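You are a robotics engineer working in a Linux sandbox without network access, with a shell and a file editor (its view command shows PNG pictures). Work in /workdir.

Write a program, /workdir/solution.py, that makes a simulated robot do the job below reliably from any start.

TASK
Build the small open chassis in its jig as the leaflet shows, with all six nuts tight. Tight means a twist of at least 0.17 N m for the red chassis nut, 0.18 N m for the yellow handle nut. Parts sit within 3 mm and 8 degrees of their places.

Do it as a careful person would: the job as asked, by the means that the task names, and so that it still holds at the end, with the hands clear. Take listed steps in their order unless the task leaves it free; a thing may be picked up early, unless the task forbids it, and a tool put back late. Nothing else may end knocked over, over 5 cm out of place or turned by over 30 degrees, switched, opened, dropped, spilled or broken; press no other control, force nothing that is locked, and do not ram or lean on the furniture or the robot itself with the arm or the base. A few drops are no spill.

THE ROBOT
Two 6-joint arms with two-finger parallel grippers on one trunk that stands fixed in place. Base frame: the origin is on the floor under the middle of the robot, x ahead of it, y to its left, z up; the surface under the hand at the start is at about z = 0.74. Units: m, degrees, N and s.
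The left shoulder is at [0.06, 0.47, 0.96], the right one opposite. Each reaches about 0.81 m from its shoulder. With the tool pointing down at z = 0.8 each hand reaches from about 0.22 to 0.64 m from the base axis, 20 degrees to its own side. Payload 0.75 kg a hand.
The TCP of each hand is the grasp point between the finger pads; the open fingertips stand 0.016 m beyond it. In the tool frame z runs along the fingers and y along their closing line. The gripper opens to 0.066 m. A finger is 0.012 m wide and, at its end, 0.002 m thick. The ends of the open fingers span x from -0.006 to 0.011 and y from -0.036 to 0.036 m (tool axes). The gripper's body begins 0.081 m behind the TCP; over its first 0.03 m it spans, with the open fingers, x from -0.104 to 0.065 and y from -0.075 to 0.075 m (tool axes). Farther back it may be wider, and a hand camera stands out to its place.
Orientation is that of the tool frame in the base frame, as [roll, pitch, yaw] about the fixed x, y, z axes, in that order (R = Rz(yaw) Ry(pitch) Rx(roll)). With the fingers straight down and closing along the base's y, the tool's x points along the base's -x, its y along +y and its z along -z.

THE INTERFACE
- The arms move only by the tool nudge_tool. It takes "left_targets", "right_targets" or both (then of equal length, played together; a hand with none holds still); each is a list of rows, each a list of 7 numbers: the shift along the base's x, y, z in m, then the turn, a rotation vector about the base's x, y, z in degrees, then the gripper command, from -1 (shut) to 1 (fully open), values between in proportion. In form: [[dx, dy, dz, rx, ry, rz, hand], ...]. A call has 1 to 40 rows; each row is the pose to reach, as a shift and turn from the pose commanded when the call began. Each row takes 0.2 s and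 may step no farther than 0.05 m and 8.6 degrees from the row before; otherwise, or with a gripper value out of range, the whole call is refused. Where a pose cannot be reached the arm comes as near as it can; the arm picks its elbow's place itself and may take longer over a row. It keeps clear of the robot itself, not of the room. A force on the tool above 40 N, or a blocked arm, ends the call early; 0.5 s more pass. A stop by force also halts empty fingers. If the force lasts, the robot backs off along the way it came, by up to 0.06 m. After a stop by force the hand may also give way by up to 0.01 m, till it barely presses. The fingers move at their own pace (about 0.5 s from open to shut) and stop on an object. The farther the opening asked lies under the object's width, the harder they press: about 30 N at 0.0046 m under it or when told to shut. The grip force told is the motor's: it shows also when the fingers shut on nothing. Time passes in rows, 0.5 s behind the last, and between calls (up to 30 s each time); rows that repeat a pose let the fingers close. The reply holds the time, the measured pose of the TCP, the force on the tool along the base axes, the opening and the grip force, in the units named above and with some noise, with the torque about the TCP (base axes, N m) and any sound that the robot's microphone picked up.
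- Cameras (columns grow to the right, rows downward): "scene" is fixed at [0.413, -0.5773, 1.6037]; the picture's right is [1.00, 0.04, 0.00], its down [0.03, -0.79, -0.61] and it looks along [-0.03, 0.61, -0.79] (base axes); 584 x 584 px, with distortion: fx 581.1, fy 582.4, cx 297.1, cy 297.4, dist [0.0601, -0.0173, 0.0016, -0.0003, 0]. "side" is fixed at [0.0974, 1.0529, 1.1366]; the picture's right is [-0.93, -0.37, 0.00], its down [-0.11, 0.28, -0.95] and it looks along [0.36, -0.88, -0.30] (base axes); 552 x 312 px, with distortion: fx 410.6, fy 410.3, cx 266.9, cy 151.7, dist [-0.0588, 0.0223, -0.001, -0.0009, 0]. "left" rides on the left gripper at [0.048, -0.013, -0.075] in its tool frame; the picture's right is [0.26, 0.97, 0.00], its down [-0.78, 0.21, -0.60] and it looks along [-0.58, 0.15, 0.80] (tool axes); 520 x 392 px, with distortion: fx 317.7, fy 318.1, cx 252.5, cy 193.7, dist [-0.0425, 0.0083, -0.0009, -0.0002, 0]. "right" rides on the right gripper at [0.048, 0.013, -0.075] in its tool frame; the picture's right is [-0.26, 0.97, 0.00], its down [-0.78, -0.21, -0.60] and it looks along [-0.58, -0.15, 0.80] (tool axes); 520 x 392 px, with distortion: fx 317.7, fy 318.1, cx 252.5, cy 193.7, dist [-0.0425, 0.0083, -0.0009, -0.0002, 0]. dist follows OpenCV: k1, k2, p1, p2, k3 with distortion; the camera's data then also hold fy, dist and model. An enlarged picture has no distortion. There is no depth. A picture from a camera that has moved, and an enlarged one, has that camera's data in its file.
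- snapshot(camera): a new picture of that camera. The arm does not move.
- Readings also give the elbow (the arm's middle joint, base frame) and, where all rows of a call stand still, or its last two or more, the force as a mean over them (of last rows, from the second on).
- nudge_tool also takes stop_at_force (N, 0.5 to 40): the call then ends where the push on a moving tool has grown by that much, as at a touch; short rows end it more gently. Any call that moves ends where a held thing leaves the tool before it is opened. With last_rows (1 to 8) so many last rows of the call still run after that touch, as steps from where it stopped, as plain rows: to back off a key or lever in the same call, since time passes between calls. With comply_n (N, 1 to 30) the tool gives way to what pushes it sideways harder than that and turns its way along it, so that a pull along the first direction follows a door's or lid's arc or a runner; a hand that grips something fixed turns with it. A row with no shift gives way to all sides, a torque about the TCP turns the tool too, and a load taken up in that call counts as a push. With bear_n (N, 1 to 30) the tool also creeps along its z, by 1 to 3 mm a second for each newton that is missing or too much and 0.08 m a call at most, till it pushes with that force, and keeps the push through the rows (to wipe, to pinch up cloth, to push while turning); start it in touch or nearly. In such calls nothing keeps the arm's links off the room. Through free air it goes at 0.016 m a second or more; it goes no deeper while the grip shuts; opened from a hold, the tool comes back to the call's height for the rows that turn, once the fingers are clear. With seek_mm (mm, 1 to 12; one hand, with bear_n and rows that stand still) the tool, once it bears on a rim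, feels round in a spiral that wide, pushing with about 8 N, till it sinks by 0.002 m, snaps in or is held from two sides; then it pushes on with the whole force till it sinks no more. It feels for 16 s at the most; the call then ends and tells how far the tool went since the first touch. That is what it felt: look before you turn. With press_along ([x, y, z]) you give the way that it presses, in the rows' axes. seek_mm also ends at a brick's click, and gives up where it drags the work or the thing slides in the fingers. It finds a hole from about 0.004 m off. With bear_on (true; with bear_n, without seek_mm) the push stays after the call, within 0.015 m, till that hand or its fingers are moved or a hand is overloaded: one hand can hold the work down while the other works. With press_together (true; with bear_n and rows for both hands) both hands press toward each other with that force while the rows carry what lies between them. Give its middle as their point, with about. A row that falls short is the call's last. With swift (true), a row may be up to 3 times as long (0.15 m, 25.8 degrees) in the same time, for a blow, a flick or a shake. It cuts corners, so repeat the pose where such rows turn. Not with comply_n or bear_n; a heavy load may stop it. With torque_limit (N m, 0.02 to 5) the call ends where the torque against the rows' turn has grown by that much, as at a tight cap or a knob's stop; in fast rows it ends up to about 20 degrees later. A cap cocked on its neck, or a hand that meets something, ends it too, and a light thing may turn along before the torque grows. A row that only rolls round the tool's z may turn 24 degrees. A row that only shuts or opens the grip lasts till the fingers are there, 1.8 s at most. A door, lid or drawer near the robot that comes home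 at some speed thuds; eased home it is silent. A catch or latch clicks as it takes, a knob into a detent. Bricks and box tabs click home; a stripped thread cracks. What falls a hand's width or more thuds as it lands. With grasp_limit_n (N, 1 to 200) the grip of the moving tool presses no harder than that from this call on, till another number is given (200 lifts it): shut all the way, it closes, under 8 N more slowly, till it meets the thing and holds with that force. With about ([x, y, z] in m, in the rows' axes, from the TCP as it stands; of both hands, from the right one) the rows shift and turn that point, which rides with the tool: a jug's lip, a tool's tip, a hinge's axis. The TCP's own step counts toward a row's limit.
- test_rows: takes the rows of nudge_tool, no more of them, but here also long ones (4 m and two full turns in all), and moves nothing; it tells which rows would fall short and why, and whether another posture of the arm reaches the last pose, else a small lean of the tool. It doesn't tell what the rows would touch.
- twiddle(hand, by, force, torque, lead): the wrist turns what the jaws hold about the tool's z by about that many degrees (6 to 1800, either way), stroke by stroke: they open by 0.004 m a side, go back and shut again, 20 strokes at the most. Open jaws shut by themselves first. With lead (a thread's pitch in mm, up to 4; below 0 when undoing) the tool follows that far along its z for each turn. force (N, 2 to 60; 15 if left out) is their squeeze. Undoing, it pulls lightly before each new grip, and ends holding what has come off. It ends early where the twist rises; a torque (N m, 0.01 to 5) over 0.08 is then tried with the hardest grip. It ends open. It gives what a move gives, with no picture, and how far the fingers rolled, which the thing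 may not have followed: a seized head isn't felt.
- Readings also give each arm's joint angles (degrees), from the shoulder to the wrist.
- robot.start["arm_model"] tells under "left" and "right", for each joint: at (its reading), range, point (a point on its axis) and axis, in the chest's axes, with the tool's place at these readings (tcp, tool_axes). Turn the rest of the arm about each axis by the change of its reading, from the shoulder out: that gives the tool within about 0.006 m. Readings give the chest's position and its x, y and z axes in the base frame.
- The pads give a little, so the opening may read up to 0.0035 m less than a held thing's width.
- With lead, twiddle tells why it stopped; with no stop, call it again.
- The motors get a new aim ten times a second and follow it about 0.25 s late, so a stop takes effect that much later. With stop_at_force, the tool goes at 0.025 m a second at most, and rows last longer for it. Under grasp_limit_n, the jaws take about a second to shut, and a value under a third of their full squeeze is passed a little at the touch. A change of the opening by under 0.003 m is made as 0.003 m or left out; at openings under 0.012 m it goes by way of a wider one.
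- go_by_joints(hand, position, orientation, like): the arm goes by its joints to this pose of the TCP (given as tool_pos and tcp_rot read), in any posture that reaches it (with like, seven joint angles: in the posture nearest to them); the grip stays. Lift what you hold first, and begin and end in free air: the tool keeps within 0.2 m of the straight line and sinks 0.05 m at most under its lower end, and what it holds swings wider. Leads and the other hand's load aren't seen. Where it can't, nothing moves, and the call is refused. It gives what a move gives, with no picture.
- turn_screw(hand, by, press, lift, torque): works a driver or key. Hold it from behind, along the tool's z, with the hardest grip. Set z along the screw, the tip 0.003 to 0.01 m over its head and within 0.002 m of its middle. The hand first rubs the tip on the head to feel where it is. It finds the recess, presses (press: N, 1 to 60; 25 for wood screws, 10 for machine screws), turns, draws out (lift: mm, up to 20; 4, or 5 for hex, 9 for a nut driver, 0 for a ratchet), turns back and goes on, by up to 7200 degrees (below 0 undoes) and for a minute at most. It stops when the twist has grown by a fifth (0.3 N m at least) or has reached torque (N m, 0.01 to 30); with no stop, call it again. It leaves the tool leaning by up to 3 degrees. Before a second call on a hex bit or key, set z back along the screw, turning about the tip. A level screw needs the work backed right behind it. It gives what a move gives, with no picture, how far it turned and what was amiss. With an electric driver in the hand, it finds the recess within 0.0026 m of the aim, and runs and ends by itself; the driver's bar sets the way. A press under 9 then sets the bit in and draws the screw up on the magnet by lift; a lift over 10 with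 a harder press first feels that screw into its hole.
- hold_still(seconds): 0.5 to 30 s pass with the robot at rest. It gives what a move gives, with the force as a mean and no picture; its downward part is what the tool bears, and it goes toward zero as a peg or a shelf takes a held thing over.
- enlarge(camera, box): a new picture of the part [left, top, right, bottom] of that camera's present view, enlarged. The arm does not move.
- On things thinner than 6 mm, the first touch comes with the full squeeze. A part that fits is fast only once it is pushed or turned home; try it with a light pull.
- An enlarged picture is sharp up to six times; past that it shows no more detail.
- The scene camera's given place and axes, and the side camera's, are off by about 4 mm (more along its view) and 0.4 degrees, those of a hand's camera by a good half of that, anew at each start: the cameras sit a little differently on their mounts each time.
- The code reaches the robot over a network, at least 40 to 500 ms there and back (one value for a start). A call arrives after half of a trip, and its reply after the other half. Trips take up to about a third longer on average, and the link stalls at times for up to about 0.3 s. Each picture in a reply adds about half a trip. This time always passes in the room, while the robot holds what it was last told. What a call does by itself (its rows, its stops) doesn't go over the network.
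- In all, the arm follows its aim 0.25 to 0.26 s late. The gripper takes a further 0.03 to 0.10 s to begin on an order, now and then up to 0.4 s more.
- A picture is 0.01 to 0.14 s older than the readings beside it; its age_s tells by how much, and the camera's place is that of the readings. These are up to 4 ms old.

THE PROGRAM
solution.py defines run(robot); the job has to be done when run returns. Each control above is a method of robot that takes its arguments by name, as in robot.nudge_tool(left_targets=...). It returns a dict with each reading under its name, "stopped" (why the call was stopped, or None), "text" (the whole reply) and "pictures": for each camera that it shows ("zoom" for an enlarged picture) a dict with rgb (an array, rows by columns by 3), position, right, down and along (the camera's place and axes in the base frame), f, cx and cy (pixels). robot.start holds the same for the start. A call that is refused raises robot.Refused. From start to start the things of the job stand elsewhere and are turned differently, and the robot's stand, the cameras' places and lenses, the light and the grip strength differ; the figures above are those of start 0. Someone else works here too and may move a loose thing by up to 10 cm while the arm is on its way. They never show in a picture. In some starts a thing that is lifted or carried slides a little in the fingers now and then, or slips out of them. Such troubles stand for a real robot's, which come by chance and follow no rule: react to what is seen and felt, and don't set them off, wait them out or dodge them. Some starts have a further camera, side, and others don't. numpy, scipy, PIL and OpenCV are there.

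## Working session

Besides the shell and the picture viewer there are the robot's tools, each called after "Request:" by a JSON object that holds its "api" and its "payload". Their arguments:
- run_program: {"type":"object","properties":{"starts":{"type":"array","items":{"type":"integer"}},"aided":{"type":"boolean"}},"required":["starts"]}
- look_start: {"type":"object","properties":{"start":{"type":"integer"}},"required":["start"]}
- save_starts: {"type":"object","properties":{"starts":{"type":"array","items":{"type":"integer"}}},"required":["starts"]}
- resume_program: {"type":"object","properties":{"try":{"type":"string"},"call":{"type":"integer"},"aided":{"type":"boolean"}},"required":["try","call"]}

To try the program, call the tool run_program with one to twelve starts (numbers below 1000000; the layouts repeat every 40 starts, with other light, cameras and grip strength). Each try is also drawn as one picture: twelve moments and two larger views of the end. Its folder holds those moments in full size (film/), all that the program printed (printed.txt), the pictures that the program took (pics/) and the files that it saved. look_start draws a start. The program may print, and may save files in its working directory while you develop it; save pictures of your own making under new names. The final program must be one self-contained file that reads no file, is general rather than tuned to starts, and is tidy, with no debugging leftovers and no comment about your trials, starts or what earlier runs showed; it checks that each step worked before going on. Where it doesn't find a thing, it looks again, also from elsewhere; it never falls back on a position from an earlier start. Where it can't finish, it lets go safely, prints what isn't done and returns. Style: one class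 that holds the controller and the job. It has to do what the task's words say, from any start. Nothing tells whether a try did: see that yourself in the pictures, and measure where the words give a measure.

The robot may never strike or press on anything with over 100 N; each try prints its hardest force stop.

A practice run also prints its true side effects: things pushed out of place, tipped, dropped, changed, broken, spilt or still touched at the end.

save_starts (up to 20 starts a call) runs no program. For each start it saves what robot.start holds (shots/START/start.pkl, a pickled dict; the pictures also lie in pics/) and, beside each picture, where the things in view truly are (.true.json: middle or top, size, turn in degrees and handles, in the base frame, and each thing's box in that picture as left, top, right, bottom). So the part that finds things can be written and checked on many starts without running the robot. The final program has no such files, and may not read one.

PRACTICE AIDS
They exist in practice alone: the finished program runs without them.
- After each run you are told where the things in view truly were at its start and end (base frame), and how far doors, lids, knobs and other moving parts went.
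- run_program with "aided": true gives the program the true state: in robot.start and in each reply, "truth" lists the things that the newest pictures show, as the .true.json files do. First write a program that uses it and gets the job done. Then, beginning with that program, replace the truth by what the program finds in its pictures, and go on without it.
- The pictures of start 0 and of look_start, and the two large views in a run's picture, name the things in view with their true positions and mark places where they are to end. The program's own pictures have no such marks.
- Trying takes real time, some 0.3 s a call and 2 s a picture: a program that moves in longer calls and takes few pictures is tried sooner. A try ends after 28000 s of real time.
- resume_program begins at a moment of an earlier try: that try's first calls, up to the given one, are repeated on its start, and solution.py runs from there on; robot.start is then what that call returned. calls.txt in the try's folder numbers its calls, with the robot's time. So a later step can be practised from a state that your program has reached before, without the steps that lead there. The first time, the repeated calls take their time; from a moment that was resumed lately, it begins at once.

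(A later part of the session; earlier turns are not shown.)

```bash
cd /workdir/runs/013_start0 && cat log.txt | cut -c1-220; ls
```

```text
mount 0.7407932443935118 [ 1.32 -2.02 -2.29 -0.08 -0.03 -0.21]
mount 0.7586889984781858 [ 1.78  3.57 -0.69  0.02 -0.16  0.11]
jig [475.39 144.93 739.99] 0.32290775659237675 0.6593047914153377
eyes [np.float64(0.7631815766810035), np.float64(0.6875378854295655)]
  travel left True [-41.42  18.44  91.56  -0.    70.    -3.37] [ 0.03 -0.21 -0.06  0.01 -0.19 -0.13] 0.2s
left 0 42 0.71 [-2.05 -8.41  0.46  1.97  0.72  3.47]
  travel left True [ -7.92  17.83  95.87 -21.67  67.85  98.67] [ 0.14 -0.26  0.22 -0.34 -0.06  0.21] 0.2s
left 1 42 0.71 [-2.76  0.43  0.42 -0.07 -0.55  0.1 ]
  travel left True [-68.18  30.02  76.08  20.74  74.94 -95.75] [ 0.04  0.13 -0.27  0.15  0.2   0.12] 0.2s
left 2 42 0.69 [-1.73  1.23 -0.37 -0.13 -0.17 -0.16]
  travel left True [-25.55  -7.69 129.63 -15.91  42.1   42.85] [-0.16 -0.01 -0.14 -0.02  0.1  -0.09] 0.2s
left 3 42 0.69 [-0.22  0.13 -1.12 -0.11 -0.1  -0.02]
  travel left True [-60.84  -0.53 121.4   18.92  45.76 -54.46] [ 0.12  0.19 -0.2  -0.34  0.06  0.53] 0.2s
left 4 42 0.7 [-0.21  0.77  0.3  -0.07 -0.02 -0.11]
[ 0.1   0.08  0.04  0.8   1.45 -3.5 ] [-1.21 -8.78 -0.57  0.24 -0.19  0.  ] [ 0.    0.04  0.02 -0.35 -0.2  -0.  ]
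  travel left True [ 60. -35. 125.   0.  80.   0.] [ 0.02 -0.08  0.09  0.06 -0.04  0.25] 0.2s
  travel right True [ 51.95  42.6   45.89   4.09  82.38 -24.22] [-0.04 -0.09 -0.25  0.07  0.17  0.02] 0.3s
right 0 6 0.73 [-4.75 -5.46 -0.31 -1.78  1.1  -3.47]
  travel right True [ 69.37  35.69  66.03 -12.33  61.93  37.67] [ 0.06 -0.01  0.11 -0.21  0.01  0.12] 0.1s
right 1 6 0.7 [ 0.11 -1.23 -0.64  0.33  0.15 -0.12]
  travel right True [ 48.69  29.09  77.44  10.89  56.03 -31.96] [ 0.12  0.39 -0.36  0.22  0.14 -0.1 ] 0.1s
right 2 6 0.71 [1.76 0.71 1.17 0.14 0.14 0.07]
  travel right True [ 40.16  40.86  56.8   17.34  71.59 -59.74] [ 0.14 -0.   -0.1  -0.12  0.03  0.24] 0.1s
right 3 6 0.74 [ 0.37  0.11 -0.44  0.23  0.14 -0.06]
  travel right True [59.7  27.5  80.1  -1.62 52.45  4.51] [-0.09  0.11  0.09 -0.08 -0.11 -0.29] 0.2s
right 4 6 0.73 [-0.13  0.17 -1.44  0.21 -0.12  0.03]
[ 0.43  0.3  -0.21 -0.5   1.96  4.  ] [ 4.2  -6.57 -1.26 -0.14 -0.23  0.01] [ 0.   -0.08  0.    0.32 -0.36 -0.  ]
  travel right True [-60. -35. 125.   0.  80.   0.] [ 0.45 -0.15  0.13 -0.16 -0.21  0.04] 0.3s
DUMP setup call 38 time 113.2
CARRY foot 0 left 0.8 0.024 [0.  0.  7.5] 0.0 
  travel left True [-60.66  33.64  74.37  -0.98  70.26 -11.2 ] [ 0.01 -0.09 -0.06 -0.03 -0.13 -0.35] 0.3s
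  fit2 foot m=0.65 d [-4.28 -6.66 -0.    0.    0.    0.76] sd [0.33 1.53 0.01 0.   0.   0.41] eyes [0.65] [-1.5   0.14  1.99 -0.18 -0.01  0.  ] 0.1s
  fit3 foot m=0.69 d [-0.2  -0.26  0.   -0.   -0.    0.22] sd [1.4  1.32 0.01 0.   0.   0.44] eyes [0.63] [ 0.07 -0.32 -1.54  0.07  0.04 -0.02] 0.1s
    land [-0.2   0.41  0.51 -0.11 -0.1   0.26]
  hold m=0.65 [-0.4   0.8   1.26  2.12  3.44 -0.91] gap 0.0232 29.6
  travel left True [-24.49  48.85  65.71  -3.65  67.17 159.14] [-0.09 -0.07  0.32 -0.08 -0.13  0.05] 0.4s
  fit4 foot m=0.67 d [-0.09  0.53 -1.54 -0.45  1.77  0.35] sd [0.07 0.1  0.08 0.22 0.33 0.38] eyes [0.69, 0.73, 0.71] [-0.01  0.61 -0.45 -0.07 -0.08  0.07] 0.2s
    land [-1.93 -0.08 -2.09  0.26  0.46 -0.15]
    land [-0.27 -0.22  0.55 -0.14 -0.04  0.  ]
    land [ 0.61 -0.39  0.36 -0.08 -0.11  0.08]
    land [-0.16  0.11  0.09  0.07  0.07  0.06]
  fit5 foot m=0.70 d [-0.16 -0.1  -0.16 -0.65  1.84  0.56] sd [0.06 0.09 0.08 0.21 0.28 0.38] eyes [0.7, 0.71, 0.69] [-0.05  0.1   0.56 -0.07 -0.19 -0.03] 0.2s
    land [-0.67 -0.21 -1.3   0.11 -0.1  -0.19]
    land [-1.08  0.21 -0.76  0.32  0.25  0.21]
    land [ 0.6  -0.51  1.2  -0.04 -0.06 -0.31]
    land [ 0.52 -1.12  0.69 -0.18  0.09 -0.  ]
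    land [ 0.52 -0.63  0.28 -0.18 -0.1  -0.02]
    land [ 0.1  -0.31 -0.31 -0.08 -0.07 -0.1 ]
    land [-0.06  0.29  0.23  0.18  0.09  0.21]
    land [-0.07 -0.22 -0.89 -0.06 -0.    0.06]
  fit6 foot m=0.70 d [-0.24 -0.09  0.23 -0.08  0.04  0.17] sd [0.07 0.09 0.08 0.21 0.27 0.4 ] eyes [0.7, 0.71, 0.69] [-0.25  0.04  0.2  -0.05  0.    0.05] 0.2s
    land [ 0.71  0.62  0.16  0.16 -0.02  0.17]
    land [-1.51  0.1   0.23 -0.16  0.06 -0.21]
    land [-0.5   0.64 -1.52  0.25  0.16  0.29]
    land [ 0.29 -0.17 -0.75 -0.   -0.02 -0.01]
  fit7 foot m=0.70 d [ 0.19  0.27 -0.42  0.01 -0.03  0.1 ] sd [0.07 0.09 0.08 0.21 0.28 0.41] eyes [0.69, 0.71, 0.7] [ 0.17  0.27 -0.4  -0.02 -0.01 -0.  ] 0.1s
  fit8 foot m=0.73 d [-0.16 -0.3   0.47 -0.04 -0.05 -0.27] sd [0.07 0.1  0.08 0.21 0.28 0.43] eyes [0.71, 0.73, 0.69] [-0.18 -0.31  0.43  0.01 -0.02 -0.02] 0.1s
  seat [60.  90.   7.4 -0.   0.  -0. ] part [60.49 89.51 10.98 -0.11 -0.04 -0.11] [-5.2  1.8  9.4]
  fit9 foot m=0.77 d [-0.26  0.18  0.91 -0.01 -0.22  1.41] sd [0.06 0.08 0.08 0.16 0.16 0.37] eyes [0.72, 0.77, 0.72] [-0.12  0.07 -0.12  0.05 -0.02 -0.04] 0.1s
  RESULT [60.29 89.81  8.31 -0.02 -0.22  0.72]
DUMP foot0 call 88 time 195.9
CARRY foot 1 left 1.4 0.006 [ 0.    0.   26.29] 14.999999999999995 
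  travel left True [-38.48   1.84 124.97   8.59  38.77 -28.47] [-0.03  0.16 -0.31  0.27  0.19 -0.06] 0.3s
  fit10 foot m=0.76 d [-5.36 -6.03 -0.    0.    0.    0.48] sd [0.14 0.16 0.01 0.   0.   0.79] eyes [0.73] [-0.85 -0.11  0.34  0.03 -0.1   0.02] 0.1s
  fit11 foot m=0.71 d [ 0.33 -0.3  -0.   -0.    0.   -0.09] sd [0.18 0.2  0.01 0.   0.   0.36] eyes [0.71] [ 0.44 -0.22 -0.33 -0.05  0.17  0.1 ] 0.1s
    land [ 0.55 -0.67  0.7  -0.26 -0.11  0.11]
  hold m=0.62 [ 0.37 -0.29  1.18 -0.39 -0.6  -0.4 ] gap 0.0042 29.9
  travel left True [-40.21  57.19  46.18  -2.17  60.43   8.39] [-0.1   0.03 -0.3   0.05  0.39 -0.03] 0.3s
  fit12 foot m=0.64 d [-0.32  0.43 -0.52  0.18  0.05 -0.04] sd [0.07 0.11 0.07 0.43 0.34 0.3 ] eyes [0.7, 0.68, 0.72] [-0.39  0.64 -0.05 -0.08  0.02 -0.06] 0.2s
    land [ 0.05  1.14  0.34  0.13  0.06 -0.03]
    land [ 1.03 -0.46  0.89 -0.21 -0.32 -0.05]
    land [-1.18  0.87 -3.64  0.18  0.42 -0.15]
    land [-0.47  0.55 -0.16  0.04  0.23 -0.04]
    land [-1.26 -0.83 -1.57  0.05  0.06 -0.05]
    land [-1.08  1.87 -2.42  0.28  0.39  0.29]
    land [ 2.66 -1.78  3.26 -0.4  -0.61  0.04]
    land [-0.97  0.56 -1.26  0.09  0.2  -0.16]
  fit13 foot m=0.63 d [-0.09 -0.19  0.01  0.14  0.23  0.01] sd [0.07 0.11 0.07 0.43 0.34 0.31] eyes [0.69, 0.67, 0.69] [ 0.08 -0.21  0.04 -0.    0.08 -0.02] 0.2s
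    land [ 0.82 -0.78 -0.61 -0.1  -0.09 -0.27]
    land [ 0.83  0.33  0.31  0.01 -0.24  0.06]
    land [ 0.23  0.12  3.01 -0.03 -0.03  0.06]
  fit14 foot m=0.64 d [ 0.1   0.11 -0.09 -0.   -0.02 -0.13] sd [0.07 0.11 0.07 0.42 0.34 0.3 ] eyes [0.68, 0.68, 0.69] [ 0.13  0.2  -0.13 -0.04 -0.   -0.04] 0.2s
    land [-0.11  0.94 -0.78  0.02 -0.19  0.06]
    land [-1.18  1.26 -0.93  0.37  0.41  0.08]
    land [0.43 0.15 0.53 0.2  0.02 0.03]
    land [ 1.01 -1.37  1.77 -0.42 -0.26  0.1 ]
    land [ 0.62 -0.46  1.01 -0.02 -0.06  0.09]
    land [-0.21  0.25 -0.49 -0.06 -0.14 -0.05]
  fit15 foot m=0.63 d [ 0.09 -0.2   0.16 -0.08  0.04 -0.16] sd [0.07 0.11 0.07 0.44 0.34 0.31] eyes [0.68, 0.66, 0.69] [ 0.06 -0.18  0.15  0.01 -0.01 -0.01] 0.2s
    land [-1.1   0.42 -1.4  -0.03  0.28 -0.21]
    land [-0.37  0.71 -1.1   0.1   0.24 -0.06]
    land [ 1.34 -0.69  2.16 -0.2  -0.28  0.15]
    land [ 1.15 -0.57  0.78 -0.01 -0.19  0.18]
    land [-1.67  0.54 -3.38  0.17  0.25 -0.3 ]
    land [ 0.65  0.23  1.2   0.15 -0.06  0.09]
    land [ 0.52  0.11  0.68 -0.09  0.06  0.13]
    land [-0.27  0.45 -0.98  0.2   0.15  0.13]
  fit16 foot m=0.68 d [-0.19  0.42  0.33  1.08  0.48 -0.06] sd [0.08 0.1  0.07 0.42 0.36 0.32] eyes [0.72, 0.69, 0.7] [ 0.01 -0.    0.19  0.07  0.01  0.04] 0.1s
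  seat [ 60.  -90.    7.4  -0.   -0.  -90. ] part [ 60.45 -90.28   9.09  -0.3    0.88 -89.91] [ 0.8 -0.8  6.3]
  fit17 foot m=0.72 d [ 0.38  1.22  0.87 -0.24 -0.14 -0.21] sd [0.06 0.07 0.09 0.16 0.1  0.34] eyes [0.72, 0.74, 0.7] [ 0.05 -0.2  -0.2  -0.03 -0.04  0.02] 0.2s
  RESULT [ 60.58 -90.51   8.27   0.14  -0.24 -90.08]
DUMP foot1 call 146 time 299.2
CARRY foot 2 left 0.8 0.024 [0.  0.  7.5] 0.0 
  travel left True [-28.9   -4.21 131.58  -0.7   51.01 -29.67] [-0.05 -0.16  0.21  0.29 -0.4  -0.16] 0.2s
  fit18 foot m=0.58 d [-4.34 -4.43 -0.    0.    0.   -0.29] sd [1.37 1.35 0.01 0.   0.   0.44] eyes [0.63] [ 1.18  1.21 -0.1   0.06  0.05  0.08] 0.1s
  fit19 foot m=0.65 d [ 0.52  0.66 -0.   -0.   -0.    0.69] sd [1.18 1.18 0.01 0.   0.   0.45] eyes [0.69] [ 0.99  0.51 -0.42  0.09  0.13  0.02] 0.1s
    land [ 0.5  -0.6   1.28 -0.08 -0.43  0.03]
    land [-0.23  0.51  0.53 -0.04 -0.27  0.01]
  hold m=0.65 [-0.46  0.37  0.59 -0.73  2.6  -0.43] gap 0.0228 30.3
  travel left True [ -33.72   30.2   101.33    1.51   48.72 -122.28] [ 0.05  0.08  0.02  0.21  0.14 -0.02] 0.2s
  fit20 foot m=0.72 d [-0.02  0.47 -2.32  2.45  0.7   0.74] sd [0.07 0.09 0.07 0.24 0.13 0.38] eyes [0.71, 0.73, 0.74] [ 0.08  0.18 -0.09 -0.2  -0.05  0.03] 0.2s
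    land [-1.37  1.24 -2.02  0.15  0.37  0.1 ]
    land [-1.17  1.27  0.19  0.25  0.29 -0.18]
    land [ 0.7   1.21 -0.26 -0.12  0.02  0.2 ]
    land [ 1.42 -0.17  1.01 -0.23 -0.28  0.2 ]
    land [ 0.24 -1.25  0.86 -0.03  0.14 -0.31]
    land [-0.66  0.36 -1.82  0.23  0.11 -0.02]
    land [ 0.14  0.75 -0.04  0.18  0.18  0.04]
    land [ 0.82  0.35 -0.57 -0.09 -0.38  0.23]
  fit21 foot m=0.72 d [-0.01 -0.08  0.16 -0.02 -0.07 -0.24] sd [0.07 0.08 0.07 0.24 0.14 0.35] eyes [0.73, 0.72, 0.74] [-0.27  0.05  0.25 -0.09 -0.11 -0.11] 0.2s
    land [ 0.29 -0.43  0.78 -0.2  -0.06 -0.22]
    land [ 0.51 -0.13  1.27 -0.07 -0.28 -0.1 ]
    land [ 0.29 -0.54 -0.21 -0.24  0.06 -0.05]
    land [ 0.29  0.17  0.22 -0.02  0.12  0.18]
  fit22 foot m=0.71 d [ 0.03 -0.02  0.01 -0.3  -0.11 -0.02] sd [0.07 0.08 0.07 0.24 0.14 0.35] eyes [0.73, 0.72, 0.74] [-0.06  0.18  0.13 -0.09 -0.02  0.01] 0.2s
  fit23 foot m=0.76 d [-0.1   0.37  0.88 -1.01  0.35  0.32] sd [0.08 0.13 0.11 0.27 0.16 0.55] eyes [0.75, 0.78, 0.73] [-0.09  0.15  0.27 -0.05 -0.13  0.02] 0.2s
  seat [-60.   90.    7.4  -0.    0.   -0. ] part [-60.43  90.54   8.3   -0.7    0.28   0.51] [-4.9  3.6  4.2]
  fit24 foot m=0.76 d [ 0.56 -0.42  0.79 -0.22 -0.22 -0.21] sd [0.05 0.1  0.09 0.18 0.08 0.34] eyes [0.73, 0.76, 0.73] [ 0.45 -0.17 -0.28  0.08  0.2   0.04] 0.2s
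  RESULT [-60.39  90.4    8.19  -0.22  -0.22   0.31]
DUMP foot2 call 188 time 369.9
CARRY foot 3 right 1.8 0.006 [ 0.    0.   27.11] 25.000000000000004 
  travel left True [ 60. -35. 125.   0.  80.   0.] [-0.11 -0.02 -0.01 -0.37 -0.25  0.08] 0.3s
  travel right True [42.9  49.19 49.5   3.02 54.57 -9.43] [ 0.23  0.07 -0.14 -0.04 -0.13  0.04] 0.3s
  fit25 foot m=0.67 d [-3.59 -4.41 -0.    0.   -0.   -0.03] sd [0.37 0.34 0.01 0.   0.   9.91] eyes [0.71] [-0.18 -0.2  -0.74 -0.02 -0.03 -0.02] 0.1s
  fit26 foot m=0.72 d [-0.01 -0.12 -0.   -0.   -0.    0.57] sd [0.27 0.16 0.01 0.   0.   0.46] eyes [0.71] [ 0.68 -0.23  0.48  0.01  0.24  0.01] 0.1s
    land [ 0.64 -0.04  0.2   0.11 -0.14 -0.06]
  hold m=0.68 [-0.05  0.02  1.2   0.48 -0.31 -0.06] gap 0.0042 30.2
  travel right False [  53.04   76.13   11.51   11.1   112.86 -158.39] [-10.24 -24.45  45.41  -7.18 -68.28 147.63] 4.3s
  fit27 foot m=0.66 d [-0.11 -0.33 -1.2  -0.72  0.3   0.26] sd [0.12 0.15 0.12 0.43 0.3  0.43] eyes [0.66, 0.69, 0.72] [-0.29 -0.09 -1.54  0.1  -0.16 -0.05] 0.2s
STOPPED stopped in row 19 (right hand): the force on the tool passed its limit at 40 N (the readings are from after the stop); the commanded pose is now the measured one
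    land [-31.11 -76.63  12.52  -1.37 -11.53 -31.47]
    land [-63.46 -87.92  17.42   1.52  -2.12  -2.95]
    land [-68.85 -94.19   3.14   0.13  -0.42  -1.44]
    land [-73.71 -99.48 -13.13  -0.76   0.36  -0.68]
    land [ -77.7  -105.44  -10.42   -0.74    0.3    -0.19]
    land [ -86.89 -121.96  -15.67   -1.33    0.37    0.27]
    land [-106.53 -150.32   -8.28   -0.53   -0.9     0.9 ]
    land [-147.21 -221.32   -9.24   -1.37   -3.02    1.63]
  fit28 foot m=0.21 d [ 3.71  1.54  3.14  1.99 -3.87 -0.68] sd [0.16 0.43 0.22 0.7  0.42 0.64] eyes [0.2, 0.57, 0.55] [-0.91 -1.09 -0.07 -0.02  0.01  0.  ] 0.1s
    land [-145.11 -202.32  -24.53   22.47  -19.31   -1.15]
    land [-144.66 -199.97  -24.68   23.3   -20.23   -1.41]
    land [-145.41 -197.53  -24.79   24.07  -20.73   -1.29]
    land [-216.81 -284.49   91.58  -22.36   -9.94  -11.19]
calls.txt
film
film.png
fit001.jpg
fit002.jpg
fit003.jpg
fit004.jpg
fit005.jpg
fit006.jpg
fit007.jpg
fit008.jpg
fit009.jpg
fit010.jpg
fit011.jpg
fit012.jpg
fit013.jpg
fit014.jpg
fit015.jpg
fit016.jpg
fit017.jpg
fit018.jpg
fit019.jpg
fit020.jpg
fit021.jpg
fit022.jpg
fit023.jpg
fit024.jpg
fit025.jpg
fit026.jpg
fit027.jpg
fit028.jpg
log.txt
pics
printed.txt
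solution.py
state_foot0.pkl
state_foot1.pkl
state_foot2.pkl
state_setup.pkl
```

View /workdir/runs/013_start0/film.png

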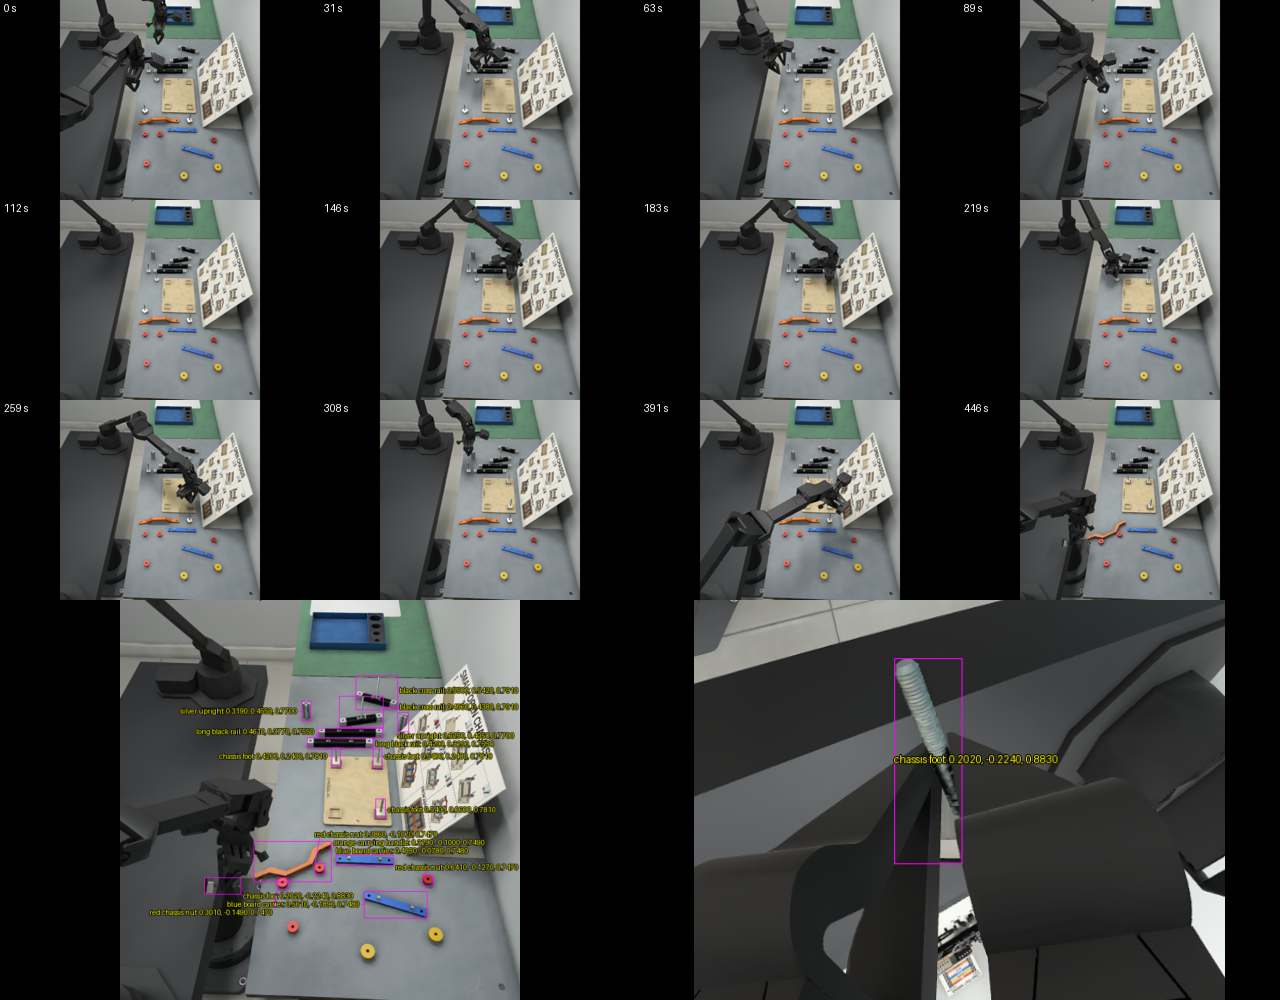

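```bash
cd /workdir/runs/013_start0 && python3 -c "
import cv2,numpy as np
a=[cv2.imread(f'fit{n:03d}.jpg') for n in (5,9,14)]
cv2.imwrite('/tmp/a.png',np.vstack([i[:440] for i in a]))"; ls pics | wc -l; ls pics | head -40 | tr '\n' ' '; head -30 calls.txt | cut -c1-150
```

```text
180
000_left.json 000_left.png 000_right.json 000_right.png 000_scene.json 000_scene.png 000_side.json 000_side.png 002_zoom.json 002_zoom.png 004_zoom.json 004_zoom.png 010_zoom.json 010_zoom.png 011_zoom.json 011_zoom.png 012_zoom.json 012_zoom.png 013_zoom.json 013_zoom.png 016_zoom.json 016_zoom.png 019_zoom.json 019_zoom.png 023_zoom.json 023_zoom.png 026_zoom.json 026_zoom.png 029_zoom.json 029_zoom.png 036_zoom.json 036_zoom.png 039_zoom.json 039_zoom.png 041_zoom.json 041_zoom.png 044_zoom.json 044_zoom.png 047_zoom.json 047_zoom.png 1 1.0 s go_by_joints
2 1.2 s enlarge
3 2.5 s go_by_joints
4 2.9 s enlarge
5 9.5 s nudge_tool
6 18.3 s nudge_tool
7 20.3 s nudge_tool
8 20.6 s enlarge
9 21.1 s enlarge
10 21.8 s enlarge
11 22.2 s enlarge
12 31.0 s nudge_tool
13 31.3 s enlarge
14 37.2 s nudge_tool
15 37.5 s enlarge
16 46.9 s nudge_tool
17 48.1 s nudge_tool
18 48.4 s enlarge
19 56.6 s nudge_tool
20 57.0 s enlarge
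21 62.7 s nudge_tool
22 63.0 s enlarge
23 72.2 s nudge_tool
24 73.3 s nudge_tool
25 82.4 s nudge_tool
26 84.2 s nudge_tool
27 84.6 s enlarge
28 88.9 s nudge_tool
29 89.2 s enlarge
30 93.8 s nudge_tool
```

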